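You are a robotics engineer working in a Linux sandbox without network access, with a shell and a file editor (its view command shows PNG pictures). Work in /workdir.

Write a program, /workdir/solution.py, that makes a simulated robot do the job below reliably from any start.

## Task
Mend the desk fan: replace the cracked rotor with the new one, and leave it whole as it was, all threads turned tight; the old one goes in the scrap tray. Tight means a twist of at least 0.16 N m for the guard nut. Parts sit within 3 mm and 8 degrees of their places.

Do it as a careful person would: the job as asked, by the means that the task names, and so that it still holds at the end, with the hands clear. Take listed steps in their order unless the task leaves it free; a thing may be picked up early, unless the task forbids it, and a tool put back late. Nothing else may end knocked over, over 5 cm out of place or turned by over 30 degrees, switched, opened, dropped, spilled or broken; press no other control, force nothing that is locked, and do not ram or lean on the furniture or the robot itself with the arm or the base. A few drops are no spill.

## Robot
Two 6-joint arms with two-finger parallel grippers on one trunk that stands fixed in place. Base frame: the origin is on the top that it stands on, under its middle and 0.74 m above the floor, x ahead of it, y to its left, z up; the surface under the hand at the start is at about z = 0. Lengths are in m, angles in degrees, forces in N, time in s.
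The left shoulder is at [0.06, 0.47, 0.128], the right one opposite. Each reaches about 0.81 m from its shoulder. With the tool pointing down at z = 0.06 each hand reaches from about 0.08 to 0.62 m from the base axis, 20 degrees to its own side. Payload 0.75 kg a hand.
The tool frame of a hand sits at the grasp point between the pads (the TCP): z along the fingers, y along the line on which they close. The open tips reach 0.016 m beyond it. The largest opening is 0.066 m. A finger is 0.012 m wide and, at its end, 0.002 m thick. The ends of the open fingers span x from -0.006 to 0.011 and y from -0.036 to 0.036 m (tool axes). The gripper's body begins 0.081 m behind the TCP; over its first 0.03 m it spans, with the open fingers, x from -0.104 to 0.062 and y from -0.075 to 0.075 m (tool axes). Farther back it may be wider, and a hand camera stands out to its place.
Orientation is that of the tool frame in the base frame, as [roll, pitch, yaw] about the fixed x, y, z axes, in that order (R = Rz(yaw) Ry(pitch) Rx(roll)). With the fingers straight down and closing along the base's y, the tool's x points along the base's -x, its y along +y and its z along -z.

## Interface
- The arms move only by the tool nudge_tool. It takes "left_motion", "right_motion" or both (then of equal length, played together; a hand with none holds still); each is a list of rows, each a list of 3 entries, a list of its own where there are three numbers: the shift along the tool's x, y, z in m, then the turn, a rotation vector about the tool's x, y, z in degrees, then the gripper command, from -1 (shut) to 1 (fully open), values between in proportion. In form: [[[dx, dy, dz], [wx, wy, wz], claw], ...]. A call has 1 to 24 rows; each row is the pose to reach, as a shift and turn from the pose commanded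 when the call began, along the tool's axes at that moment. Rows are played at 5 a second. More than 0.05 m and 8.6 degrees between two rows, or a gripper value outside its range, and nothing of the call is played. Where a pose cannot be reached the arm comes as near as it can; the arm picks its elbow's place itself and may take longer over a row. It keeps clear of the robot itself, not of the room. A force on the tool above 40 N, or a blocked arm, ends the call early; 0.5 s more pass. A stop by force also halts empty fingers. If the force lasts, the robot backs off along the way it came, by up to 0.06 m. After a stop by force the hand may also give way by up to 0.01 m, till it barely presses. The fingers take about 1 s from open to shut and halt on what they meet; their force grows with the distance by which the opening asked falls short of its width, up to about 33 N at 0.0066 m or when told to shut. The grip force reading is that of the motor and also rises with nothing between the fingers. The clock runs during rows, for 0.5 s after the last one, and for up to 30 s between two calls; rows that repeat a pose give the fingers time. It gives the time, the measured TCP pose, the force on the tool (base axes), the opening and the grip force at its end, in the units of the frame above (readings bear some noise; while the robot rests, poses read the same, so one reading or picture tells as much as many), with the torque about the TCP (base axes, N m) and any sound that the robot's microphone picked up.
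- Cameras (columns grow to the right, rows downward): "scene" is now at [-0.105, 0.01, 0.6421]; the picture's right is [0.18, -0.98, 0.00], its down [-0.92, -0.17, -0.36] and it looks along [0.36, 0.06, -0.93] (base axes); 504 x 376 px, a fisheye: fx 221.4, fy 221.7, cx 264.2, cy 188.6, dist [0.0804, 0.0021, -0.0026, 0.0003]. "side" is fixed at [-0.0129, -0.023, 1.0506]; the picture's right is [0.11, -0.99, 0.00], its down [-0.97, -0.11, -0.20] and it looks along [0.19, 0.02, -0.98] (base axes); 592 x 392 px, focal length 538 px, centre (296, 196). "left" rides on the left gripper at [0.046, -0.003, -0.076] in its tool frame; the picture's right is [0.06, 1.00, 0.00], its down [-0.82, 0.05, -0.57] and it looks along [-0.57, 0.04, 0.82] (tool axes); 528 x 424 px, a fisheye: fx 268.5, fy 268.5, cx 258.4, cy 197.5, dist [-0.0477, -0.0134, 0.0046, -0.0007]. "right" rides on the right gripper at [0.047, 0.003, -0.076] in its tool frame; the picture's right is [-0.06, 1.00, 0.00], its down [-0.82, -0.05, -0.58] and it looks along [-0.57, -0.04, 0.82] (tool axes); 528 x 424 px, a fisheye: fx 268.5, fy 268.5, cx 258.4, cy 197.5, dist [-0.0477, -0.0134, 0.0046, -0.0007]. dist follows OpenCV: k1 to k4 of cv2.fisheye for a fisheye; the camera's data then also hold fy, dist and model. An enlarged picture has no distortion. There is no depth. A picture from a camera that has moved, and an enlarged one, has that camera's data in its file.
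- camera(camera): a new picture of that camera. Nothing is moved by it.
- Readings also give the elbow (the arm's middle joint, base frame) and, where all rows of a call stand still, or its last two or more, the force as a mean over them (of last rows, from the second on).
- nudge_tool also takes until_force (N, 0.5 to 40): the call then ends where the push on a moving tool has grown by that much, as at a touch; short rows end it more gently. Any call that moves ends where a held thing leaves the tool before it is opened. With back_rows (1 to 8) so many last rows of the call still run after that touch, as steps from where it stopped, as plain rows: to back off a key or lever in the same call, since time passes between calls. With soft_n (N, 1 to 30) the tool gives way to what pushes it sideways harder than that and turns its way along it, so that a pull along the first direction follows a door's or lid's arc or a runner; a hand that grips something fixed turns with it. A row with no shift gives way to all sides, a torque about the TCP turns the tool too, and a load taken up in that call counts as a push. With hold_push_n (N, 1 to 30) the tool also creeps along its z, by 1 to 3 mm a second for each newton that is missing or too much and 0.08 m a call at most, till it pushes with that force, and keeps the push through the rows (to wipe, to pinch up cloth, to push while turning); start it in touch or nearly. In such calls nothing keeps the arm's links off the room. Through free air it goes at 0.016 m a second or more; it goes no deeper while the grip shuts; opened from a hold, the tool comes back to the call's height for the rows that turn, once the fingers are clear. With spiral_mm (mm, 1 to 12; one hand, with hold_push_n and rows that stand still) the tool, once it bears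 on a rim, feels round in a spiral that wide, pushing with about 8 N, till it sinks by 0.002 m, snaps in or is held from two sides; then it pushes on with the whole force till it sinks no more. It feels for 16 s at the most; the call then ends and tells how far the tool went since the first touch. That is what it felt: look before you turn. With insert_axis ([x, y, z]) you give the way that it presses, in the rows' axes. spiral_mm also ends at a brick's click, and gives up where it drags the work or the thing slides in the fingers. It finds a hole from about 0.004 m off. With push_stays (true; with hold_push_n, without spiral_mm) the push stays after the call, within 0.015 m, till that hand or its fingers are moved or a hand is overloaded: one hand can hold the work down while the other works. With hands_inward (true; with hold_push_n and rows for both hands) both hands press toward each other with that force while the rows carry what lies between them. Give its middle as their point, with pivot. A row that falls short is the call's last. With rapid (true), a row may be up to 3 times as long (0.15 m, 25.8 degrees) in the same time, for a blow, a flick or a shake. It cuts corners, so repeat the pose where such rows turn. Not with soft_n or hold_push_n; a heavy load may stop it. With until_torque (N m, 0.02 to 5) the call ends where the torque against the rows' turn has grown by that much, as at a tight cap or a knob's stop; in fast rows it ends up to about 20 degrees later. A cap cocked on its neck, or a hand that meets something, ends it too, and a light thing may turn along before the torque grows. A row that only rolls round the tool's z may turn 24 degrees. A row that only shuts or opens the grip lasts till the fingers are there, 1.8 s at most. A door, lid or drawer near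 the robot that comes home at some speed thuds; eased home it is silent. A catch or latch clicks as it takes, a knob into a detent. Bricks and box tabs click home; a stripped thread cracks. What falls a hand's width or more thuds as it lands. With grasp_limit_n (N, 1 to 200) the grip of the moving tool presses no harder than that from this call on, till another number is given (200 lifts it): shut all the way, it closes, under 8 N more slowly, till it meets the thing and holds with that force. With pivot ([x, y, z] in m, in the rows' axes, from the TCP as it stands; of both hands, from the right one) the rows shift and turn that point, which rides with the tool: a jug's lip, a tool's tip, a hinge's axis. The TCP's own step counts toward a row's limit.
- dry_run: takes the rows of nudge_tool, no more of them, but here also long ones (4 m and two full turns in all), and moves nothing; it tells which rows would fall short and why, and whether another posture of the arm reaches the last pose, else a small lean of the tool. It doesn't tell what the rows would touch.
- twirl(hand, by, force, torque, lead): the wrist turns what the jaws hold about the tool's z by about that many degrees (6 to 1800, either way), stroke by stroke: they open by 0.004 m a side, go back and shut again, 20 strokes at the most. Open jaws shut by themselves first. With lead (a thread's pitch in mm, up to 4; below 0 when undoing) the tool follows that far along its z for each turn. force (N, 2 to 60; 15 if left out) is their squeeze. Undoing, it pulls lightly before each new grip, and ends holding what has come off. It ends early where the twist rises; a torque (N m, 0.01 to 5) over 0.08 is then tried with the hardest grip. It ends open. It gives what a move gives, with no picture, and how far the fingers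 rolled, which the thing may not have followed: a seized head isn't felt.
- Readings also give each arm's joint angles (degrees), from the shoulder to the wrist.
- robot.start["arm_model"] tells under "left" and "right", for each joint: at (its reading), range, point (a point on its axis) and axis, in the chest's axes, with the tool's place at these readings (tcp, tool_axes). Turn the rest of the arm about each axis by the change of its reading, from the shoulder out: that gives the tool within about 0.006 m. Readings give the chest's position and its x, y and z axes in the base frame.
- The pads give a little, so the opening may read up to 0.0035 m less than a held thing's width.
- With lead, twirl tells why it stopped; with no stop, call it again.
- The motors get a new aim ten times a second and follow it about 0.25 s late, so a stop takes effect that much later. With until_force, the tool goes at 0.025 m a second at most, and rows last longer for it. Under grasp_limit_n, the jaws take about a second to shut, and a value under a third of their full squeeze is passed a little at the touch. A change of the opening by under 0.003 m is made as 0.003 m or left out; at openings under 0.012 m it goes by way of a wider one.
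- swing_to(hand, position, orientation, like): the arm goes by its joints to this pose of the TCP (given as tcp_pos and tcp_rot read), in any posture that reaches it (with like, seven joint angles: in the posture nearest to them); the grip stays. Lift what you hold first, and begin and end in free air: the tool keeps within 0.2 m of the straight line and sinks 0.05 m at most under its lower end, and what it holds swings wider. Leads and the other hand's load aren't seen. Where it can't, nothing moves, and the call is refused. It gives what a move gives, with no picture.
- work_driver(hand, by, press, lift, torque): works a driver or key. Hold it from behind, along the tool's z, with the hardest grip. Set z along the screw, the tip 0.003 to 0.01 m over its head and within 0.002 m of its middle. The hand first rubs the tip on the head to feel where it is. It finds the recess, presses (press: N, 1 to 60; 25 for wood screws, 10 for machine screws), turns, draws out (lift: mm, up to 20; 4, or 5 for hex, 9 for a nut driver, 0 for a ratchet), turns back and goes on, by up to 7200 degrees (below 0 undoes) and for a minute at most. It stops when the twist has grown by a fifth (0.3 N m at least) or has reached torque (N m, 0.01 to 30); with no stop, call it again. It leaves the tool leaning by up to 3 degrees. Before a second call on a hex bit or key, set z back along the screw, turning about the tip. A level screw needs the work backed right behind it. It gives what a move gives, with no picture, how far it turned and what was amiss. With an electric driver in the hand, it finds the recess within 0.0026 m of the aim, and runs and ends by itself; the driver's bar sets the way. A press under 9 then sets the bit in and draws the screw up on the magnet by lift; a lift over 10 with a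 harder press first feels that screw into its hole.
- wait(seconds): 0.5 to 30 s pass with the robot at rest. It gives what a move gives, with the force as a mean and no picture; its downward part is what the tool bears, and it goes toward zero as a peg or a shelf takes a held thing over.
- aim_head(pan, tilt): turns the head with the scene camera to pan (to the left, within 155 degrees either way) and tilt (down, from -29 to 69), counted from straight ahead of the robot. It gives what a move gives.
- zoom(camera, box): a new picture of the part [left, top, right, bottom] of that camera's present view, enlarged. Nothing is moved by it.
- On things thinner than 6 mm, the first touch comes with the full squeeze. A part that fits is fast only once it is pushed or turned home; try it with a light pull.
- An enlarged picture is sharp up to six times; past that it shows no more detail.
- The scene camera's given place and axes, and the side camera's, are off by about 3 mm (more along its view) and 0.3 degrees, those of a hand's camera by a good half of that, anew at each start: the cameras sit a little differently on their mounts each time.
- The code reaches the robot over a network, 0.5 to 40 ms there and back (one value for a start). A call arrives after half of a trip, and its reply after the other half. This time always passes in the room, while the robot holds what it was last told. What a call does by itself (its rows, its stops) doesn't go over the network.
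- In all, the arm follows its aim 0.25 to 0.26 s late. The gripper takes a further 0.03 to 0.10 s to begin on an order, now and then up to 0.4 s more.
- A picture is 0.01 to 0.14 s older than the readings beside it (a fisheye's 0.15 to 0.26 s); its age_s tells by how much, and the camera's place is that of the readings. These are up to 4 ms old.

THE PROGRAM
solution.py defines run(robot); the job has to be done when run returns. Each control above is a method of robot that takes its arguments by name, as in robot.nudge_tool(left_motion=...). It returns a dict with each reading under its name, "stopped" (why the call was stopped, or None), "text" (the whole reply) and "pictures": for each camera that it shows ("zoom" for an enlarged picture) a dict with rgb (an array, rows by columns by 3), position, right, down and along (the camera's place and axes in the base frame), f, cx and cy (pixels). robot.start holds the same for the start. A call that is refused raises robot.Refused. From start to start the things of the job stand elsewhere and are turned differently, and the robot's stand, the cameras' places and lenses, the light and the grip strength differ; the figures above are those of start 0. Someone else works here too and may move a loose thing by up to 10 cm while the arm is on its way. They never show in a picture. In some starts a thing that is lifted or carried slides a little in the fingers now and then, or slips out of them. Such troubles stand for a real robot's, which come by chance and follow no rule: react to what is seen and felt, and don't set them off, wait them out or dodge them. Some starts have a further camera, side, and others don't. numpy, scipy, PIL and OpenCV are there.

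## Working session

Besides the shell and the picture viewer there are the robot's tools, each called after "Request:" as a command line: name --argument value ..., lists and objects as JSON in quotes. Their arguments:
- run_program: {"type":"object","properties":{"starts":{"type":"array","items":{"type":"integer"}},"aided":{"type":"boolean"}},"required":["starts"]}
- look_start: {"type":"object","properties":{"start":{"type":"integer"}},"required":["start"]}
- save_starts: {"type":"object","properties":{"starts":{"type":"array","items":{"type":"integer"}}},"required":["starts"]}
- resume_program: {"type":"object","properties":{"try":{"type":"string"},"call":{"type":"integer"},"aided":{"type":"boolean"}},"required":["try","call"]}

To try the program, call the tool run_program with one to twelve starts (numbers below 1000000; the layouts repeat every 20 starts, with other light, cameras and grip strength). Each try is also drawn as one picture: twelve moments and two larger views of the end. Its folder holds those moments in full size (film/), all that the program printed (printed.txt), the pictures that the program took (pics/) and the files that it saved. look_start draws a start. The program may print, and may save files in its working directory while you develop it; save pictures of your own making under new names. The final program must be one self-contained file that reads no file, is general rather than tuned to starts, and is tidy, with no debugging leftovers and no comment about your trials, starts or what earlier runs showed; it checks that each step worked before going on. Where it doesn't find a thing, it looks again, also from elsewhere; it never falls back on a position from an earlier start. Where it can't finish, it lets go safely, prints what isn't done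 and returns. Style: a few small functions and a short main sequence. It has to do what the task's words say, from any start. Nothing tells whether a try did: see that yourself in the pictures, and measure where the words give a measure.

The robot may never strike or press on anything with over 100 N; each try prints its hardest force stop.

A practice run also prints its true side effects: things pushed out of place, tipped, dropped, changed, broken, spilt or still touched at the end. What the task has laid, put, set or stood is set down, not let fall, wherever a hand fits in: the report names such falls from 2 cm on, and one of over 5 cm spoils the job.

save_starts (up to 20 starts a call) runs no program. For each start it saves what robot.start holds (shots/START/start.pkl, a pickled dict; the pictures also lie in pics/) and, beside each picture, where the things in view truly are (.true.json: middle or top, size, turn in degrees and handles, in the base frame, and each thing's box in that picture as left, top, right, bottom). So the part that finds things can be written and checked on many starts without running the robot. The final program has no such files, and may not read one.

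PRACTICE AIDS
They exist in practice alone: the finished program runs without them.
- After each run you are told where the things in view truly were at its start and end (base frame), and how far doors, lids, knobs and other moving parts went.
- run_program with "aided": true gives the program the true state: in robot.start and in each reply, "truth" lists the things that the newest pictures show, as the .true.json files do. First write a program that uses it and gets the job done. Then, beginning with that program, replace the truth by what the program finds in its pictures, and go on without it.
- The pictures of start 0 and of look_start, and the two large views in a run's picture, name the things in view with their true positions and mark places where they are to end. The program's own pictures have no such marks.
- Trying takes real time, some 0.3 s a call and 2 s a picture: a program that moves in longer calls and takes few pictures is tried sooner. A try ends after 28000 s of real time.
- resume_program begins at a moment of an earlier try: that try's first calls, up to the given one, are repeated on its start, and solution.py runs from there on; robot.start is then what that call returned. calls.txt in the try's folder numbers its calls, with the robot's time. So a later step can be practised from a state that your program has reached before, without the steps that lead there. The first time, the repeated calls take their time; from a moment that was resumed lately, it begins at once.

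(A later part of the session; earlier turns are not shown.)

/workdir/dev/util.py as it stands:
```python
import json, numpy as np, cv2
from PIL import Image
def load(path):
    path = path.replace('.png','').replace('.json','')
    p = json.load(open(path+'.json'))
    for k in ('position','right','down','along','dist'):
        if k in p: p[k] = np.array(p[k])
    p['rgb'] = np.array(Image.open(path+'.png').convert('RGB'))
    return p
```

```bash
cd /workdir && grep -h "behind standing" runs/05[3-9]*/log.txt runs/06*/log.txt | awk '{print $5, $7}' | sort -n | awk '{printf "%s/%s  ", $1, $2}'; echo; grep -v "^ *[0-9]* *fit \|settle" runs/061_start80/log.txt | head -60 | cut -c1-220; cat dev/e_hang.py | head -50
```

```text
0.32/0.65  0.36/0.34  0.57/0.85  0.58/0.41  0.60/0.45  0.61/0.45  0.61/0.49  0.61/0.49  0.62/0.45  0.62/0.54  0.63/0.39  0.63/0.54  0.64/0.51  0.64/0.55  0.64/0.56  0.65/0.41  0.65/0.49  0.65/0.52  0.65/0.59  0.66/0.43  0.66/0.54  0.67/0.40  0.68/0.44  0.69/0.59  0.70/0.48  0.71/0.63  0.72/0.43  0.72/0.46  0.72/0.48  0.72/0.57  0.73/0.51  0.73/0.52  0.73/0.53  0.73/0.54  0.73/0.57  0.73/0.57  0.73/0.58  0.73/0.59  0.74/0.50  0.74/0.51  0.74/0.53  0.74/0.54  0.74/0.57  0.75/0.49  0.75/0.53  0.75/0.56  0.76/0.41  0.76/0.53  0.76/0.56  0.76/0.60  0.76/0.61  0.77/0.55  0.77/0.57  0.77/0.59  0.77/0.61  0.77/0.62  0.78/0.47  0.78/0.58  0.78/0.59  0.78/0.62  0.79/0.54  0.79/0.56  0.80/0.56  0.80/0.57  0.80/0.60  0.81/0.53  0.81/0.62  0.81/0.63  0.82/0.48  0.82/0.51  0.82/0.55  0.82/0.65  0.82/0.67  0.82/0.72  0.83/0.51  0.83/0.55  0.83/0.58  0.84/0.49  0.84/0.54  0.84/0.55  0.84/0.59  0.85/0.54  0.85/0.56  0.85/0.57  0.86/0.63  0.87/0.51  0.87/0.52  0.87/0.52  0.88/0.47  0.88/0.48  0.88/0.62  0.89/0.53  0.89/0.65  0.90/0.63  0.91/0.49  0.91/0.66  0.92/0.46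  0.92/0.54  0.92/0.55  0.92/0.57  0.92/0.59  0.93/0.49  0.93/0.53  0.93/0.57  0.93/0.58  0.93/0.61  0.94/0.48  0.94/0.49  0.94/0.51  0.94/0.63  0.95/0.65  
   0    0 left camera at [48.5 -2.1 -78.6] [46.5 -3.5 -76.5] q 0.92
   0    0 right camera at [48.5 4.1 -79.1] [46.9 3.2 -75.3] q 0.92
   0    0 ==== step 0 taking the right nut off
   7   13   fit fan S q 0.90 n 347 d [0.4 -1.4 -3.3 0.1 0.5 -6.4] sd [0.2 0.1 0.5 0.2 0.2 0.1] at [183.4 -18.4 95.7] y-96 t0.5 TRUE [182.0 -21.0 53.0] y-96.0 t0
   7   13   fit fan S q 0.61 n 365 d [-0.4 -1.3 -2.0 0.1 -0.7 -6.3] sd [0.3 0.1 0.5 0.3 0.2 0.2] at [182.6 -18.3 97.0] y-96 t0.7 TRUE [182.0 -21.0 53.0] y-96.0 t0
   9   18   free ahead 0.345
   9   18   spot [318.0 -254.0 0.0] margin 0.010
   9   18   spot [27.0 -185.0 0.0] margin 0.007
  13   27   fit fan r q 0.92 n 185 d [-11.7 -3.9 1.0 0.2 3.3 -1.6] sd [0.3 0.1 0.9 0.3 0.5 0.1] at [161.6 -111.7 100.0] y-98 t3.3 TRUE [182.0 -21.0 53.0] y-96.0 t0
  13   27   tilt right [3.3 0.7 0.0]
  15   31   fit fan r q 0.82 n 172 d [0.5 0.1 0.5 0.3 -0.1 -0.4] sd [0.3 0.1 0.6 0.3 0.6 0.1] at [166.2 -111.9 99.8] y-98 t0.3 TRUE [182.0 -21.0 53.0] y-96.0 t0
  16   31   fit nut r q 1.00 n 64 d [-0.2 -0.1 0.3 0.0 0.0 0.0] sd [0.3 0.1 0.7 0.1 0.1 0.1] at [166.0 -112.0 100.2] y-98 t0.3 TRUE [172.0 -111.0 106.0] y-96.0 t0
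  23   38   fit nut r q 0.95 n 58 d [2.2 0.6 -1.1 0.0 0.0 0.0] sd [0.1 0.3 0.5 0.1 0.1 0.1] at [167.6 -111.7 99.7] y89 t0.0 TRUE [172.0 -111.0 106.0] y-96.0 t0
  29   51   stroke -328 j7 -165.9 twist -0.01 [168.4 -112.7 122.8] 0.0246 [-1.6 -2.9 -1.3]
  35   58   fit nut r q 0.97 n 60 d [0.0 1.1 1.2 0.0 0.0 -0.0] sd [0.1 0.3 0.5 0.1 0.1 0.1] at [168.1 -112.2 100.1] y83 t0.0 TRUE [173.0 -111.0 107.0] y-130.0 t0
  40   69   stroke -333 j7 -165.1 twist -0.01 [168.1 -112.9 124.0] 0.0246 [-3.6 -8.4 -5.8]
  46   76   fit nut r q 0.98 n 64 d [0.3 0.6 2.2 0.0 -0.0 -0.0] sd [0.1 0.3 0.5 0.1 0.1 0.1] at [168.0 -112.1 101.1] y84 t0.0 TRUE [173.0 -111.0 108.0] y-160.0 t0
  50   84   stroke -333 j7 -165.7 twist -0.01 [167.7 -112.9 123.0] 0.0246 [-1.1 -2.9 -1.9]
  56   92   fit nut r q 0.98 n 60 d [0.1 0.6 3.0 0.0 0.0 -0.0] sd [0.1 0.3 0.5 0.1 0.1 0.1] at [167.4 -112.5 101.6] y84 t0.0 TRUE [172.0 -111.0 109.0] y170.0 t0
  60  100   stroke -333 j7 -165.1 twist -0.02 [167.5 -113.4 124.1] 0.0246 [ 0.3 -0.9 -2.1]
  66  108   fit nut r q 1.00 n 64 d [0.0 1.1 1.7 0.0 0.0 -0.0] sd [0.1 0.3 0.5 0.1 0.1 0.1] at [167.5 -112.4 103.0] y84 t0.0 TRUE [172.0 -111.0 110.0] y141.0 t0
  72  120   stroke -333 j7 -166.0 twist -0.04 [168.7 -113.3 126.4] 0.025 [-1.7 -5.5 -2.4]
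  78  128   fit nut r q 0.98 n 60 d [-0.1 0.6 0.3 0.0 -0.0 -0.0] sd [0.1 0.3 0.5 0.1 0.1 0.1] at [169.0 -112.8 103.9] y84 t0.0 TRUE [174.0 -112.0 111.0] y113.0 t0
  84  141   stroke -333 j7 -165.7 twist -0.05 [169.3 -113.8 126.4] 0.025 [0.6 2.8 0.8]
  90  148   fit nut r q 1.00 n 61 d [0.1 1.5 1.5 0.0 -0.0 -0.0] sd [0.1 0.3 0.5 0.1 0.1 0.1] at [169.3 -112.8 104.8] y84 t0.0 TRUE [174.0 -112.0 112.0] y85.0 t0
  94  157   stroke -333 j7 -165.2 twist -0.03 [168.9 -113.5 127.6] 0.025 [-1.8 -5.9 -5.2]
  97  159   fit fan r q 0.72 n 99 d [0.2 1.6 0.8 0.1 -0.2 0.8] sd [0.5 0.4 2.0 0.9 2.0 0.4] at [169.1 -111.9 100.6] y-98 t0.5 TRUE [183.0 -22.0 53.0] y-96.0 t0
  97  159   fit fan r q 0.48 n 91 d [3.0 4.4 -1.1 1.6 -1.0 -3.9] sd [5.3 1.2 3.5 1.3 2.3 3.4] at [171.1 -109.3 128.0] y-102 t9.2 TRUE [183.0 -22.0 53.0] y-96.0 t0
  97  159   behind standing 0.72 hanging 0.48
  98  159     true [('k fan', [0.183, -0.022, 0.053], -96.0, 0), ('d nut', [0.173, -0.111, 0.142], 58.0, 3)]
 101  168   fit nut r q 1.00 n 44 d [0.1 -0.8 -0.0 0.0 0.0 0.0] sd [0.1 0.3 0.6 0.1 0.1 0.1] at [27.3 -186.5 44.8] y96 t0.4 TRUE [32.0 -182.0 53.0] y-81.0 t0
 103  171     sink [5.1] [26.5 -185.4 43.2] [-0.4 -1.2  3. ]
 104  172     sink [3.1] [27.0 -186.4 40.1] [-1.5 -0.2  4.3]
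 105  173     sink [4.9] [26.9 -188.7 35.2] [ 1.1 -5.8  0.8]
 106  174     sink [2.1] [27.0 -188.6 33.1] [-0.5  0.5  5.8]
 107  175     sink [3.9] [27.1 -187.5 29.2] [-0.7  2.2  6.9]
 108  176     sink [5.3] [27.0 -187.5 23.9] [-0.1  1.8  6. ]
 109  176     sink [1.7] [27.2 -187.8 22.2] [-0.7  2.4 14.2]
 110  177     sink [0.8] [27.1 -187.4 21.4] [ 1.4 -0.2 22.1]
 110  177   down [0.4 -4.1 -1.1 -2.1 -0.3 0.0] [ 1.4 -0.2 22.1]
 116  183     true [('k fan', [0.183, -0.022, 0.053], -96.0, 0), ('d nut', [0.031, -0.184, 0.008], -81.0, 0)]
 121  192   fit nut S q 1.00 n 64 d [-1.2 -0.4 0.4 0.0 0.0 -0.0] sd [1.3 0.3 2.5 0.1 0.1 0.1] at [190.8 69.6 99.4] y-90 t0.0 TRUE [192.0 67.0 106.0] y-96.0 t0
 121  192   fit nut S q 0.49 n 74 d [6.5 1.7 1.1 -0.0 -0.0 -168.9] sd [1.7 0.5 3.3 0.1 0.1 2.0] at [198.5 71.7 100.1] y101 t0.0 TRUE [192.0 67.0 106.0] y-96.0 t0
 121  192   fit nut S q 0.86 n 64 d [1.7 0.4 4.9 -0.0 -0.0 -0.0] sd [1.4 0.4 2.6 0.1 0.1 0.1] at [193.7 70.4 103.9] y-90 t0.0 TRUE [192.0 67.0 106.0] y-96.0 t0
 122  192   fit nut S q 1.00 n 64 d [-2.9 -1.2 1.7 -0.0 -0.0 -0.0] sd [0.6 0.8 2.9 0.1 0.1 0.1] at [30.1 -180.2 1.7] y-90 t0.0 TRUE [31.0 -184.0 8.0] y-81.0 t0
 122  192   fit nut S q 0.59 n 66 d [-2.0 -2.5 -0.4 0.0 0.0 -59.3] sd [0.7 1.0 3.5 0.1 0.1 1.7] at [31.0 -181.5 12.6] y-149 t0.0 TRUE [31.0 -184.0 8.0] y-81.0 t0
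 122  192   fit nut S q 0.83 n 64 d [-2.1 -2.3 2.9 0.0 0.0 -0.0] sd [0.6 0.9 3.0 0.1 0.1 0.1] at [30.9 -181.3 7.9] y-90 t0.0 TRUE [31.0 -184.0 8.0] y-81.0 t0
 122  192 ==== step 1 taking the left nut off
 127  196   fit fan S q 0.90 n 297 d [0.6 -1.1 -3.2 0.1 0.5 0.8] sd [0.3 0.1 0.5 0.2 0.2 0.1] at [184.0 -19.4 95.8] y-96 t0.6 TRUE [183.0 -22.0 53.0] y-96.0 t0
 127  196   fit fan S q 0.60 n 313 d [3.3 -1.0 -5.4 0.1 0.6 1.8] sd [0.4 0.1 0.8 0.3 0.2 0.2] at [186.6 -19.3 93.6] y-95 t0.6 TRUE [183.0 -22.0 53.0] y-96.0 t0
 129  200   free ahead 0.339
 129  200   spot [318.0 -236.0 0.0] margin 0.011
 129  200   spot [9.0 187.0 0.0] margin 0.007
 133  210   fit fan l q 0.90 n 120 d [-18.0 -4.6 6.8 -2.6 5.8 -4.6] sd [0.3 0.1 0.8 0.3 0.9 0.3] at [174.8 65.6 105.8] y-100 t6.3 TRUE [183.0 -22.0 53.0] y-96.0 t0
 133  210   tilt left [-6.3 -0.4 0.0]
 135  213   fit fan l q 0.78 n 144 d [0.7 -2.9 1.6 -1.2 0.0 0.5] sd [0.3 0.2 0.7 0.3 0.7 0.2] at [181.9 65.2 105.8] y-100 t1.2 TRUE [183.0 -22.0 53.0] y-96.0 t0
 136  213   fit nut l q 0.98 n 64 d [-0.1 0.1 0.2 0.0 -0.0 0.0] sd [0.4 0.1 0.7 0.1 0.1 0.1] at [181.8 65.3 106.0] y-100 t1.2 TRUE [192.0 67.0 106.0] y-96.0 t0
 143  222   fit nut l q 0.90 n 60 d [2.7 -1.8 0.8 -0.0 -0.0 -0.0] sd [0.2 0.2 0.6 0.1 0.1 0.1] at [184.7 64.4 105.7] y-49 t0.0 TRUE [192.0 67.0 106.0] y-96.0 t0
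 148  232   stroke -328 j7 -166.8 twist -0.01 [183.7 62.8 131.9] 0.0242 [-0.9  3.9 -3.3]
 154  240   fit nut l q 0.90 n 60 d [1.0 1.2 -1.9 -0.0 0.0 0.0] sd [0.2 0.3 0.6 0.1 0.1 0.1] at [184.3 64.5 106.7] y-55 t0.0 TRUE [192.0 67.0 107.0] y-126.0 t0
exec(open('/workdir/dev/replay.py').read())
QUIET = True
ims = []
for run, ns in (('050_start16', [111]), ('050_start17', [85]), ('050_start15', [111])):
    for n, view, part, guess, a, T, q, truth in replay(run):
        if n in ns:
            DEBUG.clear(); refine(view, T, part.edges, [.001] * 3 + [.1] * 3, T, (2,))
            ims.append(overlay(view, DEBUG, '%s %.2f' % (run, q)))
im = np.vstack([np.hstack(ims[i:i + 2]) for i in (0, 2)])
cv2.imwrite('/workdir/tmp_hang.png', cv2.resize(im, None, fx=.8, fy=.8, interpolation=cv2.INTER_AREA)[..., ::-1])
```

```bash
cd /workdir && cat dev/hooks.py dev/off.py dev/ed.py; ls runs/061_start64/fits | sed -n 1,60p | tr '\n' ' '
```

```text
DEBUG = {}
K6 = np.array([1000, 1000, 1000, 1, 1, 1])
np.set_printoptions(precision=4, suppress=True, linewidth=200)
FITS = []
QUIET = False
TAPE = None
RESUME = None
STOP_AT = 99
def f1(x): return '[' + ' '.join('%.1f' % v for v in x) + ']'
def log(*a):
    if not QUIET: print('%4d %4.0f' % (TAPE.n, TAPE.time) if TAPE else '', *a, **({'file': TAPE.log, 'flush': True} if TAPE and TAPE.live else {}))
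def overlay(view, dbg, text):
    im = np.clip(view.rgb, 0, 255).astype(np.uint8)
    im = cv2.resize(im, None, fx=2, fy=2, interpolation=cv2.INTER_CUBIC)
    if 'uv' in dbg:
        for uv, n, s, m, st in zip(dbg['uv'], dbg['n'], dbg['shift'], dbg['miss'], dbg['strength']):
            q = (uv + n * (s - m) + .5) * 2 - .5
            cv2.circle(im, (int(round(q[0])), int(round(q[1]))), 2, (0, 255, 0) if abs(m) < 1 and st > .25 else (255, 0, 0), -1)
    cv2.putText(im, text, (5, 30), 0, 1, (255, 0, 255), 2)
    return im
def log_fit(view, part, guess, fits, spread):
    import os
    T, q = max(fits, key=lambda f: f[1].sum() - ((f[0] - guess)[2, 3] / spread[2])**2); q = q.mean(); DEBUG.clear()
    refine(view, T, part.edges, spread, T, (2,))
    n = TAPE.n if TAPE else 0
    if TAPE and TAPE.live:
        os.makedirs('fits', exist_ok=True)
        cv2.imwrite('fits/%04d_%s.jpg' % (n, part.name.replace(' ', '')), overlay(view, DEBUG, '%d %s %.2f' % (n, part.name, q))[..., ::-1])
    else:
        FITS.append((n, part, view, dict(DEBUG), guess, T, q))
    true = ''
    names = {'fan': 'desk fan', 'guard': 'fan guard', 'nut': 'guard nut'}
    c = [t for t in (TAPE.truth if TAPE else []) if t['name'] == names.get(part.name, part.name) and 'centre' in t]
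    if c:
        t = min(c, key=lambda t: norm(np.array(t['centre']) - T[:3, 3]))
        true = 'TRUE %s y%s t%s' % (f1(np.array(t['centre']) * 1000), t.get('yaw'), t.get('tilt'))
    log('  fit', part.name, view.hand.side[0] if view.hand else 'S', 'q %.2f' % q, 'n', len(DEBUG.get('uv', [])), 'd', f1(offset(T, guess) * K6), 'sd', f1(DEBUG.get('sd', np.zeros(6)) * K6), 'at', f1(T[:3, 3] * 1000), 'y%.0f t%.1f' % (bearing(T[:, 0]), tilt_of(T)), true)
PLAIN = ('left_', 'right_', 'chest', 'head', 'time_s', 'left joints', 'right joints', 'stops so far')
def packed(reply):
    r = dict(reply)
    r['pictures'] = {k: dict(p, rgb=cv2.imencode('.png', np.ascontiguousarray(p['rgb']))[1]) for k, p in (reply.get('pictures') or {}).items()}
    return r
def unpacked(r):
    return dict(r, pictures={k: dict(p, rgb=cv2.imdecode(p['rgb'], 1)) for k, p in r['pictures'].items()})
class Tape:
    live = True
    def __init__(self, robot):
        import pickle
        self.robot, self.Refused, self.n, self.time, self.truth = robot, robot.Refused, 0, 0, []
        self.file, self.log = open('tape.pkl', 'wb'), open('log.txt', 'w')
        self.start = robot.start; self.aided = 'truth' in robot.start
        if RESUME:
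            self.start = unpacked(pickle.load(open(f'/workdir/runs/{RESUME[0]}/tape.pkl', 'rb')))
        pickle.dump(packed(self.start), self.file)
    def __getattr__(self, name):
        import pickle
        def call(**kw):
            reply = getattr(self.robot, name)(**kw)
            self.n += 1; self.time = reply.get('time_s') or self.time
            if reply.get('pictures'): self.truth = reply.get('truth') or []
            pickle.dump((self.n, name, kw, packed(reply)), self.file); self.file.flush()
            extra = [l for l in reply['text'].split('\n') if l and not l.startswith(PLAIN)]
            if extra and name not in ('camera', 'zoom'): log('  !!', name, extra)
            return reply
        return call
WATCH = False
def watch(hand, always=False):
    if (WATCH or always) and TAPE.aided:
        TAPE.camera(camera=hand.side)
        log('    true', [(t['name'][-5:], t['centre'], t['yaw'], t['tilt']) for t in TAPE.truth if 'centre' in t and 'goal' not in t['name'] and (t['name'] == 'desk fan' or norm(np.array(t['centre']) - hand.at[:3, 3]) < .08)])
KEEP = ('robot', 'other', 'hands', 'left', 'right', 'load')
def snapshot(bench, done, name):
    import pickle
    if done >= STOP_AT: raise SystemExit
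    log('==== step', done, name)
    if TAPE.live: pickle.dump((TAPE.n, [{k: v for k, v in vars(o).items() if k not in KEEP} for o in (bench, *bench.hands)]), open(f'state{done}.pkl', 'wb'))
def restore(bench):
    import pickle
    if not RESUME: return 0
    TAPE.n, states = pickle.load(open(f'/workdir/runs/{RESUME[0]}/state{RESUME[1]}.pkl', 'rb'))
    for o, s in zip((bench, *bench.hands), states): vars(o).update(s)
    return RESUME[1]
_run = run
def run(robot):
    global TAPE
    TAPE = Tape(robot)
    try:
        _run(TAPE)
    except SystemExit:
        pass
    except Exception:
        import traceback; log(traceback.format_exc()); print('CRASH', TAPE.n, traceback.format_exc().strip().split('\n')[-1][:200])
        for c in ('scene', 'left', 'right'): TAPE.camera(camera=c)
def camera_pose(picture):
    axes = np.array([picture['right'], picture['down'], picture['along']]).T
    return pose(picture['position'], Rotation.from_matrix(axes).as_matrix())
import sys, pickle, glob, re, json, time, os; sys.path.insert(0,'/workdir/dev')
for f in sorted(glob.glob('/workdir/src/*.py')) + ['/workdir/dev/hooks.py']: exec(compile(open(f).read(), f, 'exec'))
from util import load; from draw import *
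def start(i): return pickle.load(open(f'/workdir/shots/{i}/start.pkl','rb'))
def things(i): return json.load(open(glob.glob(f'/workdir/shots/{i}/pics/*scene.true.json')[0]))['things']
def tape(run):
    f = open(glob.glob(f'/workdir/runs/{run}/tape.pkl')[0], 'rb'); out = {0: ('start', {}, pickle.load(f))}
    while True:
        try: n, name, kw, r = pickle.load(f)
        except EOFError: return out
        out[n] = name, kw, r
def pic(t, n): return list(unpacked(t[n][2])['pictures'].values())[0]
def true(t, n, name): return [x for x in t[n][2].get('truth', []) if x['name'] == name and 'centre' in x]
def sub(f, a, b, n=1):
    s=open(f).read(); assert s.count(a)==n, (f,a,s.count(a))
    open(f,'w').write(s.replace(a,b))
def cut(f, a, b, new):
    s=open(f).read(); i=s.index(a); j=s.index(b,i) if b else len(s)
    open(f,'w').write(s[:i]+new+s[j:])
G,V,H,B,S=(f'/workdir/src/{n}.py' for n in ('1_geometry','2_vision','3_hand','4_bench','5_steps'))
0007_fan.jpg 0012_fan.jpg 0014_fan.jpg 0015_nut.jpg 0022_nut.jpg 0041_fan.jpg 0046_fan.jpg 0048_fan.jpg 0049_nut.jpg 0056_nut.jpg 0071_nut.jpg 0083_nut.jpg 0094_nut.jpg 0105_nut.jpg 0115_nut.jpg 0130_fan.jpg 0131_fan.jpg 0135_fan.jpg 0138_fan.jpg 0163_fan.jpg 0169_fan.jpg 0171_fan.jpg 0172_nut.jpg 0179_nut.jpg 0192_nut.jpg 0199_fan.jpg 0217_fan.jpg 0221_fan.jpg 0224_fan.jpg 0245_fan.jpg 0251_fan.jpg 0253_fan.jpg 0254_nut.jpg 0261_nut.jpg 0268_fan.jpg 0305_fan.jpg 0306_fan.jpg 0309_nut.jpg 0312_nut.jpg 0317_nut.jpg 0320_nut.jpg 0325_nut.jpg 
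```

```bash
cd /workdir && grep -n -B12 -A40 "left the tool" runs/061_start80/log.txt | grep -v settle | cut -c1-230 | head -70; grep -l "left the tool" runs/*/log.txt
```

```text
262- 498  730 ==== step 6 doing up the right nut
263- 505  741   fit fan S q 0.95 n 246 d [-0.9 1.0 -3.1 0.2 0.5 0.3] sd [0.3 0.1 0.6 0.2 0.2 0.1] at [182.8 -17.2 95.9] y-94 t0.5 TRUE [181.0 -21.0 53.0] y-94.0 t0
264- 505  741   fit fan S q 0.38 n 263 d [-1.3 -0.1 3.5 -2.6 -0.1 -2.1] sd [0.6 0.2 1.3 0.3 0.4 0.4] at [182.5 -18.3 102.5] y-96 t2.7 TRUE [181.0 -21.0 53.0] y-94.0 t0
265- 508  745   fit nut S q 1.00 n 64 d [-2.9 -1.2 1.8 -0.0 -0.0 -0.0] sd [0.6 0.8 2.9 0.1 0.1 0.1] at [30.1 -180.2 1.8] y-90 t0.0 TRUE [31.0 -184.0 8.0] y-81.0 t0
266- 508  745   fit nut S q 0.56 n 66 d [-2.0 -2.5 -0.4 0.0 0.0 -58.8] sd [0.7 1.0 3.5 0.1 0.1 1.7] at [31.0 -181.5 12.6] y-149 t0.0 TRUE [31.0 -184.0 8.0] y-81.0 t0
267- 508  745   fit nut S q 0.83 n 64 d [-2.2 -2.3 2.9 0.0 0.0 -0.0] sd [0.6 0.9 3.0 0.1 0.1 0.1] at [30.8 -181.3 7.9] y-90 t0.0 TRUE [31.0 -184.0 8.0] y-81.0 t0
268- 508  745   lie 0 [30.1 -180.2 0.0] ('right', 0, 0)
269- 512  756   fit nut r q 0.95 n 64 d [-3.4 -7.1 -0.8 0.0 0.0 -0.0] sd [0.4 0.3 1.4 0.1 0.1 0.1] at [26.6 -187.3 -0.8] y-90 t0.0 TRUE [31.0 -184.0 8.0] y-81.0 t0
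271- 515  760   fit nut r q 0.97 n 64 d [1.4 -1.2 1.7 0.0 -0.0 -0.0] sd [0.2 0.2 0.6 0.1 0.1 0.1] at [28.1 -188.5 0.9] y-90 t0.0 TRUE [31.0 -184.0 8.0] y-81.0 t0
273- 521  768   fit nut r q 1.00 n 44 d [0.2 0.5 -1.1 0.0 -0.0 -0.0] sd [0.3 0.3 0.6 0.1 0.1 0.1] at [27.2 -179.7 21.8] y-90 t4.3 TRUE [30.0 -176.0 29.0] y-81.0 t4
274: 522  771   !! nudge_tool ['heard: thud', 'stopped in row 6 (right hand): the held thing left the tool; the commanded pose is now the measured one']
275: 522  771 TROUBLE doing up the right nut stopped in row 6 (right hand): the held thing left the tool; the commanded pose is now the measured one
276- 536  788   fit fan S q 0.93 n 246 d [0.2 0.1 -3.4 0.2 0.4 0.0] sd [0.3 0.1 0.6 0.2 0.2 0.2] at [183.0 -17.1 95.6] y-94 t0.5 
277- 536  788   fit fan S q 0.52 n 263 d [4.1 -0.1 -8.3 0.0 -0.1 1.3] sd [0.5 0.1 1.0 0.3 0.3 0.2] at [186.9 -17.3 90.7] y-93 t0.1 
278- 539  792   fit nut S q 0.86 n 64 d [-2.7 -1.9 0.0 0.0 0.0 0.0] sd [0.2 1.3 2.9 0.1 0.1 0.1] at [-59.7 -285.9 0.0] y-90 t0.0 
279- 539  792   fit nut S q 0.53 n 76 d [-2.4 -1.7 0.8 0.0 0.0 -74.8] sd [0.3 1.6 3.4 0.1 0.1 1.8] at [-59.4 -285.7 13.8] y-165 t0.0 
280- 539  792   fit nut S q 0.95 n 64 d [-2.5 -3.2 2.0 -0.0 0.0 -0.0] sd [0.2 1.3 2.9 0.1 0.1 0.1] at [-59.5 -287.2 7.0] y-90 t0.0 
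281- 539  792   lie 2 [-59.5 -287.2 5.0] ('right', 33, 100)
282- 541  793   free ahead 0.339
283- 541  793   spot [237.0 -236.0 0.0] margin 0.010
284- 545  805   fit nut r q 1.00 n 64 d [-6.0 -11.6 3.5 -0.0 -0.0 -0.0] sd [0.1 0.2 1.2 0.1 0.1 0.1] at [-65.5 -298.8 8.5] y-90 t0.0 
286- 547  807   fit nut r q 1.00 n 64 d [-0.1 -0.7 0.1 0.0 -0.0 0.0] sd [0.1 0.1 0.7 0.1 0.1 0.1] at [-65.7 -299.5 8.6] y-90 t0.0 
288- 552  813   fit nut r q 0.82 n 45 d [-0.1 -0.6 -1.1 0.0 0.0 -0.0] sd [0.1 0.1 0.7 0.1 0.1 0.1] at [-70.7 -291.0 28.7] y-90 t5.5 TRUE [-64.0 -283.0 29.0] y71.0 t174
289- 555  823   fit nut r q 0.91 n 45 d [1.1 0.1 -0.4 0.0 -0.0 -0.0] sd [0.6 0.1 0.2 0.1 0.1 0.1] at [240.1 -237.1 51.5] y8 t0.2 TRUE [239.0 -224.0 56.0] y-73.0 t101
291- 557  826     sink [5.4] [226.0 -238.1 37.1] [-1.4  0.2  4.8]
292- 558  827     sink [4.1] [224.8 -238.9 33.0] [-0.2 -0.3  4.7]
293- 559  828     sink [4.1] [224.4 -241.2 28.9] [-1.5  0.6  5.7]
294- 560  829     sink [2.6] [224.8 -240.3 26.3] [-2.1  2.6  5.6]
295- 561  830     sink [3.4] [225.4 -240.1 22.9] [-2.9  0.1 11.5]
296- 562  831     sink [1.3] [226.7 -238.5 21.6] [-2.9 -1.4 15.3]
297- 563  832     sink [0.8] [227.2 -237.6 20.8] [-4.3 -6.8 24.6]
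298- 563  832   down [0.0 -0.5 3.6 -1.2 0.4 0.2] [-4.3 -6.8 24.6]
299- 569  837     true [('k fan', [0.181, -0.021, 0.053], -94.0, 0), ('d nut', [0.229, -0.222, 0.013], -81.0, 90)]
300- 574  846   fit nut S q 0.34 n 64 d [0.1 -4.3 -0.2 -0.0 -0.0 0.0] sd [1.9 1.3 3.8 0.1 0.1 0.1] at [234.1 -219.3 -0.2] y-90 t0.0 TRUE [229.0 -222.0 13.0] y-81.0 t90
301- 574  846   fit nut S q 1.00 n 62 d [-2.8 -3.6 -1.0 -0.0 -0.0 -173.3] sd [1.6 1.1 3.2 0.1 0.1 1.3] at [231.2 -218.6 12.0] y97 t0.0 TRUE [229.0 -222.0 13.0] y-81.0 t90
302- 574  846   fit nut S q 0.39 n 64 d [2.5 -5.8 -0.3 0.0 0.0 0.0] sd [1.9 1.3 3.8 0.1 0.1 0.1] at [236.5 -220.8 4.7] y-90 t0.0 TRUE [229.0 -222.0 13.0] y-81.0 t90
303- 574  846   lie 1 [231.2 -218.6 13.0] ('right', 33, 10)
304- 576  848   free ahead 0.339
305- 576  848   spot [27.0 -185.0 0.0] margin 0.007
306- 580  856   fit nut r q 0.87 n 70 d [-0.6 0.6 6.0 -0.0 0.0 0.2] sd [0.2 0.2 1.8 0.1 0.1 0.8] at [230.6 -218.0 19.0] y97 t0.0 TRUE [229.0 -222.0 13.0] y-81.0 t90
308- 582  859   fit nut r q 0.62 n 71 d [-0.4 0.1 -1.4 -0.0 0.0 -0.7] sd [0.2 0.2 1.3 0.1 0.1 0.8] at [230.3 -217.9 17.6] y96 t0.0 TRUE [229.0 -222.0 13.0] y-81.0 t90
310- 587  865   fit nut r q 0.76 n 37 d [0.5 -1.3 0.6 0.0 -0.0 -0.3] sd [0.2 0.2 1.0 0.1 0.1 1.1] at [234.3 -212.8 40.7] y96 t4.4 TRUE [233.0 -217.0 35.0] y-83.0 t87
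311- 590  872   fit nut r q 0.94 n 31 d [0.7 1.2 -0.0 -0.0 -0.0 -2.4] sd [0.7 0.8 0.3 0.1 0.1 3.4] at [27.8 -183.8 59.1] y48 t0.1 TRUE [21.0 -173.0 62.0] y-79.0 t10
313- 592  876     sink [3.1] [22.7 -191.2 44.4] [-1.1 -2.   3.9]
314- 593  877     sink [5.0] [23.0 -192.0 39.4] [-2.7  0.2  3.9]
315- 594  878     sink [2.3] [23.2 -192.4 37.1] [-2.3  0.2  5.3]
runs/048_start16/log.txt
runs/051_start1/log.txt
runs/055_start57/log.txt
runs/061_start64/log.txt
runs/061_start80/log.txt
```

```bash
cd /workdir && python3 -c "
import cv2,numpy as np
ims=[cv2.imread(f'runs/061_start64/fits/{n}.jpg') for n in ('0105_nut','0115_nut','0199_fan','0268_fan')]
im=np.vstack([np.hstack(ims[:2]),np.hstack(ims[2:])])
cv2.imwrite('tmp_m.png',cv2.resize(im,None,fx=.55,fy=.55,interpolation=cv2.INTER_AREA))"
```

```text
(no output)
```

View /workdir/tmp_m.png

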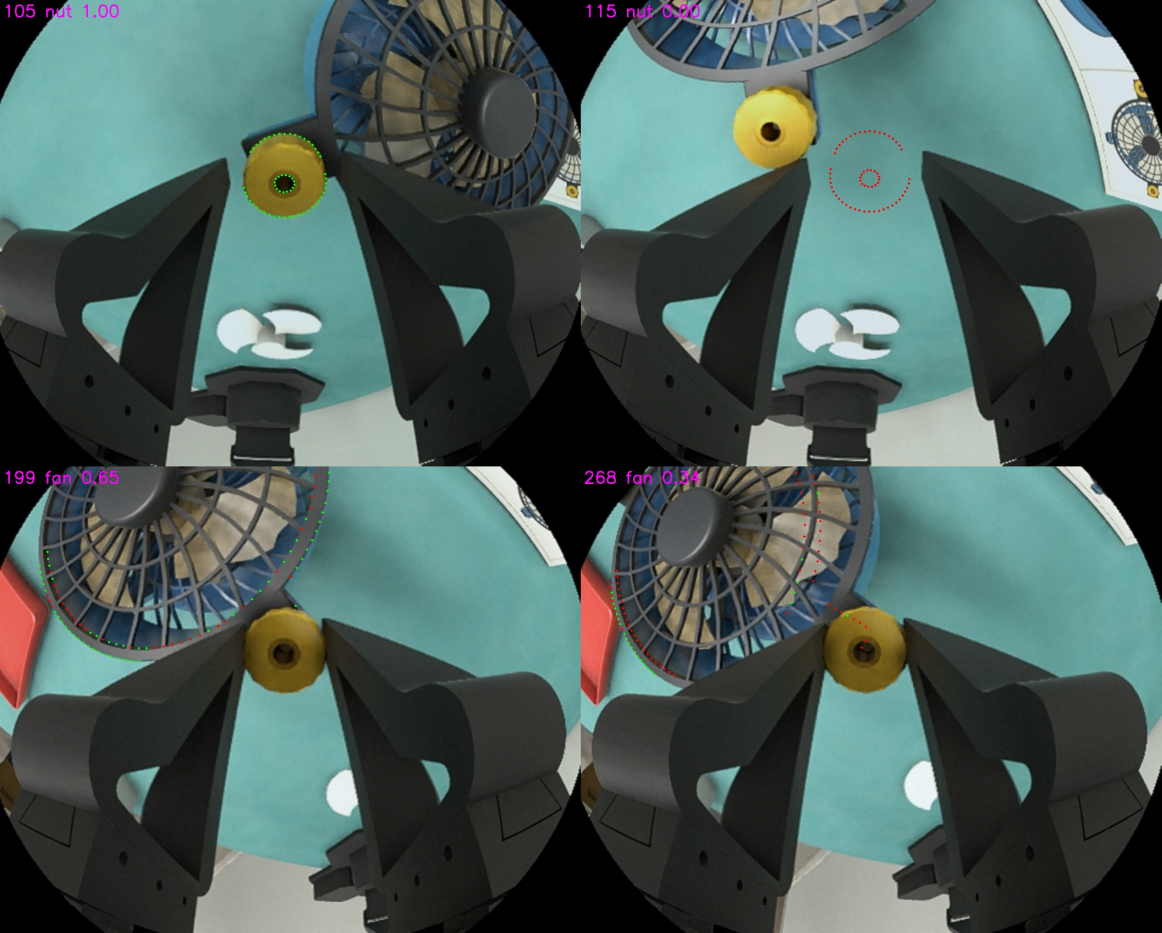

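```bash
cd /workdir && for r in 048_start16 051_start1 055_start57; do echo == $r; grep -B6 -A28 "left the tool" runs/$r/log.txt | grep "stroke\|left the\|fit nut [rl]\|====" | cut -c1-230 | sed 's/ sd \[[^]]*\]//' | head -16; done; echo; echo "openings off after undo strokes:"; grep -H "  stroke" runs/05[3-9]*/log.txt runs/06*/log.txt | awk '{ for(i=1;i<=NF;i++) if ($i ~ /^0\.0[0-9][0-9][0-9]?$/ && i>10) o=$i; if (o<0.0238 || o>0.0256) print }' | cut -c1-170 | head -20; echo "high twist in undo strokes:"; grep -H "  stroke -" runs/05[3-9]*/log.txt runs/06*/log.txt | awk '{for(i=1;i<=NF;i++) if ($i=="twist") t=$(i+1); print t}' | sort -n | uniq -c | tr '\n' ';'
```

```text
== 048_start16
 146  242   stroke -90 200 j7 -165.3 twist -0.03 [325.8 113.8 121.7] 0.0248 [-5.8  5.1  0.7]
 150  248   fit nut l q 0.98 n 42 d [1.6 -1.0 0.3 0.0 -0.0 -0.0] at [327.7 113.0 99.4] y-39 t0.0 TRUE [324.0 114.0 107.0] y20.0 t0
 155  260   stroke -332 3 j7 -166.7 twist -0.04 [324.1 111.5 119.3] 0.0254 [-8.5 10.6  0.3]
 159  267   fit nut l q 0.98 n 43 d [1.7 1.2 3.4 -0.0 0.0 -0.0] at [325.8 112.7 100.2] y-39 t0.0 TRUE [322.0 113.0 108.0] y-29.0 t0
 162  273   !! nudge_tool ['stopped in row 8 (left hand): the held thing left the tool; the commanded pose is now the measured one']
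 162  273 TROUBLE taking the left nut off stopped in row 8 (left hand): the held thing left the tool; the commanded pose is now the measured one
 187  308   fit nut l q 0.95 n 42 d [4.1 0.3 1.0 -0.0 0.0 -0.0] at [334.2 96.2 100.5] y-41 t0.0 TRUE [331.0 98.0 108.0] y25.0 t0
 191  317   !! nudge_tool ['stopped in row 10 (left hand): the held thing left the tool; the commanded pose is now the measured one']
 191  317 TROUBLE taking the left nut off stopped in row 10 (left hand): the held thing left the tool; the commanded pose is now the measured one
 217  354   fit nut l q 0.95 n 42 d [3.8 0.3 -0.4 -0.0 -0.0 -0.0] at [335.9 92.5 100.9] y-40 t0.0 TRUE [332.0 94.0 108.0] y179.0 t0
 221  365   stroke -332 3 j7 -165.9 twist -0.03 [334.7 93.6 121.7] 0.0258 [-4.8  6.5  1.5]
 225  372   fit nut l q 0.98 n 45 d [1.6 -0.9 2.8 -0.0 0.0 -0.0] at [336.5 93.2 102.0] y-40 t0.0 TRUE [333.0 94.0 109.0] y143.0 t0
 228  378   !! nudge_tool ['stopped in row 10 (left hand): the held thing left the tool; the commanded pose is now the measured one']
 228  378 TROUBLE taking the left nut off stopped in row 10 (left hand): the held thing left the tool; the commanded pose is now the measured one
 254  416   fit nut l q 0.98 n 43 d [3.2 -0.6 1.2 0.0 0.0 -0.0] at [343.8 77.0 102.4] y-40 t0.0 TRUE [340.0 78.0 109.0] y-117.0 t0
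 260  431   stroke -332 3 j7 -165.5 twist -0.02 [342.2 77.4 124.2] 0.0251 [-8.6 11.3  0.4]
== 051_start1
 646  981   !! nudge_tool ['heard: thud', 'stopped in row 12 (left hand): the held thing left the tool; the commanded pose is now the measured one']
 646  981 TROUBLE clearing away stopped in row 12 (left hand): the held thing left the tool; the commanded pose is now the measured one
 666 1001   fit nut l q 0.42 n 48 d [-7.3 -3.9 -1.6 0.0 -0.0 0.0] at [439.6 276.2 -1.6] y-116 t0.0 TRUE [438.0 275.0 13.0] y-26.0 t90
 686 1022   fit nut l q 0.42 n 48 d [-7.3 -3.9 -0.6 -0.0 -0.0 0.0] at [439.4 276.0 -0.6] y-116 t0.0 TRUE [438.0 275.0 13.0] y-26.0 t90
 706 1042   fit nut l q 0.42 n 48 d [-7.3 -3.8 -0.6 -0.0 0.0 0.0] at [439.4 276.1 -0.6] y-116 t0.0 TRUE [438.0 275.0 13.0] y-26.0 t90
 726 1063   fit nut l q 0.42 n 48 d [-7.9 -3.8 -0.7 0.0 -0.0 0.0] at [438.9 276.3 -0.7] y-116 t0.0 TRUE [438.0 275.0 13.0] y-26.0 t90
== 055_start57
 610  919   fit nut l q 0.88 n 43 d [-0.4 0.9 0.2 0.0 0.0 0.0] at [311.8 37.0 101.6] y24 t1.6 TRUE [313.0 41.0 112.0] y71.0 t0
 611  919   fit nut l q 0.86 n 43 d [-0.0 0.0 -0.1 0.0 0.0 0.0] at [311.8 37.0 101.5] y24 t1.6 TRUE [313.0 41.0 112.0] y71.0 t0
 615  926   !! nudge_tool ['heard: thud, thud', 'stopped in row 7 (left hand): the held thing left the tool; the commanded pose is now the measured one']
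 615  926 TROUBLE clearing away stopped in row 7 (left hand): the held thing left the tool; the commanded pose is now the measured one

openings off after undo strokes:
runs/061_start64/log.txt: 109  172   stroke -334 j7 -165.8 twist -0.07 [386.1 -123.6 121.7] 0.0217 [-0.1  1.  -3.1]
high twist in undo strokes:
      1 -0.45;      1 -0.40;      1 -0.36;      1 -0.27;      2 -0.12;      6 -0.11;     11 -0.10;     25 -0.09;     54 -0.08;     54 -0.07;     73 -0.06;     92 -0.05;    104 -0.04;    104 -0.03;     73 -0.02;     65 -0.01;     21 -0.00;     16 0.00;     29 0.01;     16 0.02;      5 0.03;      2 0.04;      1 0.06;
```

```bash
cd /workdir && grep -h "  undone" runs/05[3-9]*/log.txt runs/06*/log.txt | awk '{printf "%d\n", $NF}' | sort -n | tr '\n' ' '; echo; grep -H "TROUBLE" runs/05[3-9]*/log.txt runs/06*/log.txt | sed 's/.*TROUBLE//' | cut -c1-110 | sed 's/row [0-9]*/row N/; s/at [0-9]* N/at N/' | sort | uniq -c | sort -rn | head -40; python3 dev/e_miss.py | tail -8
```

```text
-321 -109 -80 -34 -16 -12 -11 -7 -5 -5 -5 -4 -3 -3 -2 -1 -1 0 0 0 0 0 0 0 0 1 1 1 1 1 1 2 2 2 2 2 2 2 2 3 3 3 3 3 4 4 4 5 5 5 5 5 5 5 6 6 6 7 7 7 7 8 8 8 8 8 8 9 9 9 9 9 10 10 10 11 11 11 11 11 11 13 13 14 15 15 16 16 16 18 
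     45  clearing away out of reach
     17  doing up the right nut out of reach
     14  clearing away stopped in row N (right hand): the arm was blocked (upper arm on something outside); the comman
     12  doing up the left nut out of reach
      9  clearing away stopped in row N (left hand): the force on the tool passed its limit at N (the readings are 
      8  taking the right nut off dropped for practice
      6  fitting the new rotor dropped for practice
      6  doing up the left nut the nut lies out of reach
      5  taking the left nut off dropped for practice
      5  clearing away stopped in row N (right hand): the force on the tool passed its limit at N (the readings ar
      4  taking the right nut off the nut is not to be seen
      4  scrapping the cracked rotor the cracked rotor is not to be seen
      4  fitting the new rotor the new rotor is not to be seen
      4  doing up the left nut stopped in row N (left hand): the force on the tool passed its limit at N (the read
      3  scrapping the cracked rotor dropped for practice
      3  fitting the new rotor the new rotor is not where it was
      3  fitting the guard dropped for practice
      3  doing up the right nut the nut is not where it was
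      3  doing up the left nut the nut is not to be seen
      3  doing up the left nut stopped in row N (left hand): the force on the tool passed its limit at N (the readi
      2  scrapping the cracked rotor stopped in row N (left hand): the force on the tool passed its limit at N (the
      2  doing up the right nut stopped in row N (right hand): the arm was blocked (upper arm on something outside); t
      2  doing up the right nut dropped for practice
      2  doing up the left nut the fan is not where it was
      1  taking the right nut off the nut is still on its thread
      1  taking the right nut off the nut is not where it was
      1  taking the right nut off stopped in row N (right hand): the held thing left the tool; the commanded pose is n
      1  taking the right nut off stopped in row N (right hand): the force on the tool passed its limit at N (the r
      1  taking the right nut off stopped in row N (right hand): the force on the tool passed its limit at N (the 
      1  taking the guard off dropped for practice
      1  fitting the new rotor the new rotor does not go on
      1  fitting the guard the guard is not where it was
      1  doing up the right nut the right hand is blocked
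      1  doing up the right nut the nut is still on its thread
      1  doing up the right nut the nut is not on its stud
      1  doing up the right nut stopped in row N (right hand): the held thing left the tool; the commanded pose is now
      1  doing up the left nut the nut is not where it was
      1  doing up the left nut the nut has missed its thread
      1  doing up the left nut a pose is out of reach
      1  clearing away stopped in row N (left hand): the held thing left the tool; the commanded pose is now the measu
061_start37 1.3/0.5:u7 0.3/0.9:u14
061_start56 1.0/0.4:u9 0.1/0.5:u8
061_start79 1.0/0.4:u9 1.1/0.3:u-80
061_start80 1.4/0.4:u-0 0.4/0.6:u1
061_start82 0.3/1.0:u3 0.3/0.3:u5
061_start87 0.2/1.2:u6 0.4/0.4:u14
061_start97 0.3/0.8:u4 0.2/0.7:u10
130 7
```

```bash
cd /workdir && grep -B14 -A6 "passed its limit" runs/061_start82/log.txt | cut -c1-230 | sed 's/ sd \[[^]]*\]//'; grep -B14 -A6 "passed its limit" runs/056_start77/log.txt | cut -c1-230 | sed 's/ sd \[[^]]*\]//'
```

```text
 290  425   fit fan S q 1.00 n 258 d [1.8 0.0 -5.1 -0.2 -0.3 -0.0] at [288.9 -83.7 93.9] y-113 t0.4 TRUE [282.0 -81.0 53.0] y-113.0 t0
 293  429   fit scrap tray S q 0.94 n 80 d [2.6 -0.6 -4.6 2.0 2.1 -7.5] at [218.6 249.4 -4.6] y-98 t2.9 TRUE [210.0 250.0 15.0] y-99.0 t0
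 297  440   fit fan r q 0.87 n 256 d [0.8 -0.8 9.1 0.2 -1.0 -5.1] at [289.6 -84.5 108.1] y-119 t1.0 TRUE [282.0 -81.0 53.0] y-113.0 t0
 297  440   tilt right [4.4 -2.0 0.0]
 298  443   settle 1 [-1.4 0.7 0.3 -0.2 0.1 -0.1] bias [-0.4 1.4 1.0 0.0 -0.1 0.1]
 299  443   fit fan r q 0.83 n 240 d [1.1 -2.4 0.1 -0.2 -0.1 -0.3] at [289.9 -87.0 106.9] y-119 t0.2 TRUE [282.0 -81.0 53.0] y-113.0 t0
 302  449   settle 2 [-0.5 0.8 -0.2 0.2 0.3 -0.1] bias [-0.0 1.2 0.9 0.2 0.1 -0.2]
 304  450     true [('k fan', [0.282, -0.079, 0.053], -111.0, 0), ('rotor', [0.28, -0.08, 0.078], -111.0, 0)]
 308  459   fit fan l q 0.81 n 214 d [2.0 15.2 -3.9 -0.8 -0.6 -1.4] at [290.9 -68.5 95.1] y-115 t1.0 TRUE [282.0 -79.0 53.0] y-111.0 t0
 308  459   tilt left [0.5 2.7 0.0]
 310  464   settle 2 [-1.1 0.6 -0.1 -0.0 -0.0 -0.0] bias [0.1 -1.0 4.8 -0.5 -0.3 0.1]
 311  464   fit fan l q 0.82 n 198 d [-1.6 0.1 1.4 -0.2 0.1 0.0] at [288.6 -67.4 96.6] y-115 t0.2 TRUE [282.0 -79.0 53.0] y-111.0 t0
 312  464   fit cracked rotor l q 0.73 n 79 d [-0.2 -0.3 0.1 0.0 -0.1 -10.2] at [288.4 -67.8 62.6] y-125 t0.1 TRUE [280.0 -80.0 78.0] y-111.0 t0
 313  467   settle 1 [-0.8 0.6 0.0 -0.1 -0.0 -0.1] bias [-0.4 -0.6 4.9 -0.6 -0.3 0.1]
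 315  469   !! nudge_tool ['stopped in row 2 (left hand): the force on the tool passed its limit at 40 N (the readings are from after the stop); the commanded pose is now the measured one']
 315  469 TROUBLE scrapping the cracked rotor stopped in row 2 (left hand): the force on the tool passed its limit at 40 N (the readings are from after the stop); the commanded pose is now the measured one
 337  502   fit fan S q 0.24 n 246 d [-0.3 -2.7 1.9 0.7 -0.6 -18.5] at [288.6 -86.4 100.9] y-132 t0.9 TRUE [284.0 -81.0 53.0] y-112.0 t0
 337  502   fit fan S q 1.00 n 258 d [1.2 -0.0 -4.6 -0.2 -0.3 1.1] at [290.1 -83.7 94.4] y-112 t0.4 TRUE [284.0 -81.0 53.0] y-112.0 t0
 340  505   fit scrap tray S q 0.90 n 80 d [2.5 -0.7 -4.3 1.9 2.2 -7.5] at [218.5 249.3 -4.3] y-98 t2.9 TRUE [210.0 250.0 15.0] y-99.0 t0
 344  517   fit fan r q 0.83 n 253 d [0.7 -1.3 8.1 -0.1 0.1 -5.2] at [290.8 -85.0 107.1] y-118 t0.1 TRUE [284.0 -81.0 53.0] y-112.0 t0
 344  517   tilt right [4.4 -1.9 0.0]
 345  520   settle 1 [1.0 -1.1 -0.1 -0.1 -0.1 0.1] bias [0.7 0.4 0.9 0.1 0.0 -0.1]
 295  428   fit scrap tray S q 1.00 n 80 d [-5.6 -4.4 10.1 -1.4 0.3 -29.9] at [153.4 218.6 10.1] y-120 t1.4 TRUE [162.0 221.0 15.0] y-120.0 t0
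 299  439   fit fan r q 0.91 n 258 d [-2.5 3.5 -4.3 -0.2 -1.1 1.3] at [321.2 -45.2 94.7] y-84 t1.1 TRUE [324.0 -50.0 53.0] y-86.0 t0
 299  439   tilt right [-2.3 -1.0 0.0]
 301  445   settle 2 [-0.4 0.1 1.0 -0.1 -0.0 0.2] bias [-0.2 1.6 2.8 0.3 -0.1 0.0]
 302  445   fit fan r q 0.85 n 245 d [-0.2 -0.1 0.3 0.1 0.0 0.3] at [320.0 -45.1 94.1] y-84 t0.1 TRUE [324.0 -50.0 53.0] y-86.0 t0
 304  449   settle 1 [0.2 -0.8 -0.6 -0.1 0.0 -0.1] bias [-0.1 1.1 2.3 0.2 -0.1 -0.0]
 306  450     true [('k fan', [0.324, -0.049, 0.053], -84.0, 0), ('rotor', [0.323, -0.051, 0.078], -84.0, 0)]
 310  457   fit fan l q 0.78 n 230 d [-0.6 -3.6 -5.4 0.1 -0.7 -1.3] at [323.1 -52.4 93.6] y-87 t0.7 TRUE [324.0 -49.0 53.0] y-84.0 t0
 310  457   tilt left [1.7 -0.8 0.0]
 311  461   settle 1 [-1.9 -0.1 0.3 -0.1 0.2 0.2] bias [0.0 -1.6 2.6 -0.3 -0.1 0.1]
 312  461   fit fan l q 0.80 n 205 d [0.4 0.4 1.9 -0.1 -0.1 -0.1] at [322.7 -52.1 95.5] y-87 t0.2 TRUE [324.0 -49.0 53.0] y-84.0 t0
 313  461   fit cracked rotor l q 0.77 n 86 d [0.0 -0.3 0.3 0.1 -0.1 -10.2] at [322.8 -52.4 61.8] y-97 t0.3 TRUE [323.0 -51.0 78.0] y-84.0 t0
 314  464   settle 1 [-0.7 -0.2 1.6 -0.2 -0.2 -0.3] bias [-0.5 -1.7 3.7 -0.4 -0.2 -0.1]
 316  466   pull 8 [0.1 -0.3 0.2 -0.0 -0.2 -0.4] [-18.2  24.2 -13.8] | [0.4 -1.7 -3.2 -0.9 0.9 -0.6] [ 2.2 -2.4 22.7]
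 317  467   !! nudge_tool ['stopped in row 2 (left hand): the force on the tool passed its limit at 40 N (the readings are from after the stop); the commanded pose is now the measured one']
 317  467 TROUBLE scrapping the cracked rotor stopped in row 2 (left hand): the force on the tool passed its limit at 40 N (the readings are from after the stop); the commanded pose is now the measured one
 339  499   fit fan S q 0.24 n 246 d [0.2 4.3 1.5 -0.4 -0.0 13.2] at [323.8 -44.5 100.5] y-72 t0.4 TRUE [325.0 -49.0 53.0] y-85.0 t0
 339  499   fit fan S q 0.99 n 257 d [0.7 0.7 -3.8 0.0 0.0 1.1] at [324.4 -48.1 95.2] y-84 t0.0 TRUE [325.0 -49.0 53.0] y-85.0 t0
 342  503   fit scrap tray S q 0.97 n 80 d [-5.7 -4.6 10.5 -1.5 0.2 -30.0] at [153.3 218.4 10.5] y-120 t1.5 TRUE [162.0 221.0 15.0] y-120.0 t0
 346  515   fit fan r q 0.91 n 256 d [-3.6 3.7 -4.7 0.0 -0.1 1.3] at [320.9 -44.4 94.3] y-83 t0.1 TRUE [325.0 -49.0 53.0] y-85.0 t0
 346  515   tilt right [-2.4 -1.1 0.0]
 347  519   settle 1 [-1.1 0.2 -0.6 -0.1 0.2 -0.1] bias [-0.9 1.3 1.9 0.2 0.1 -0.1]
```

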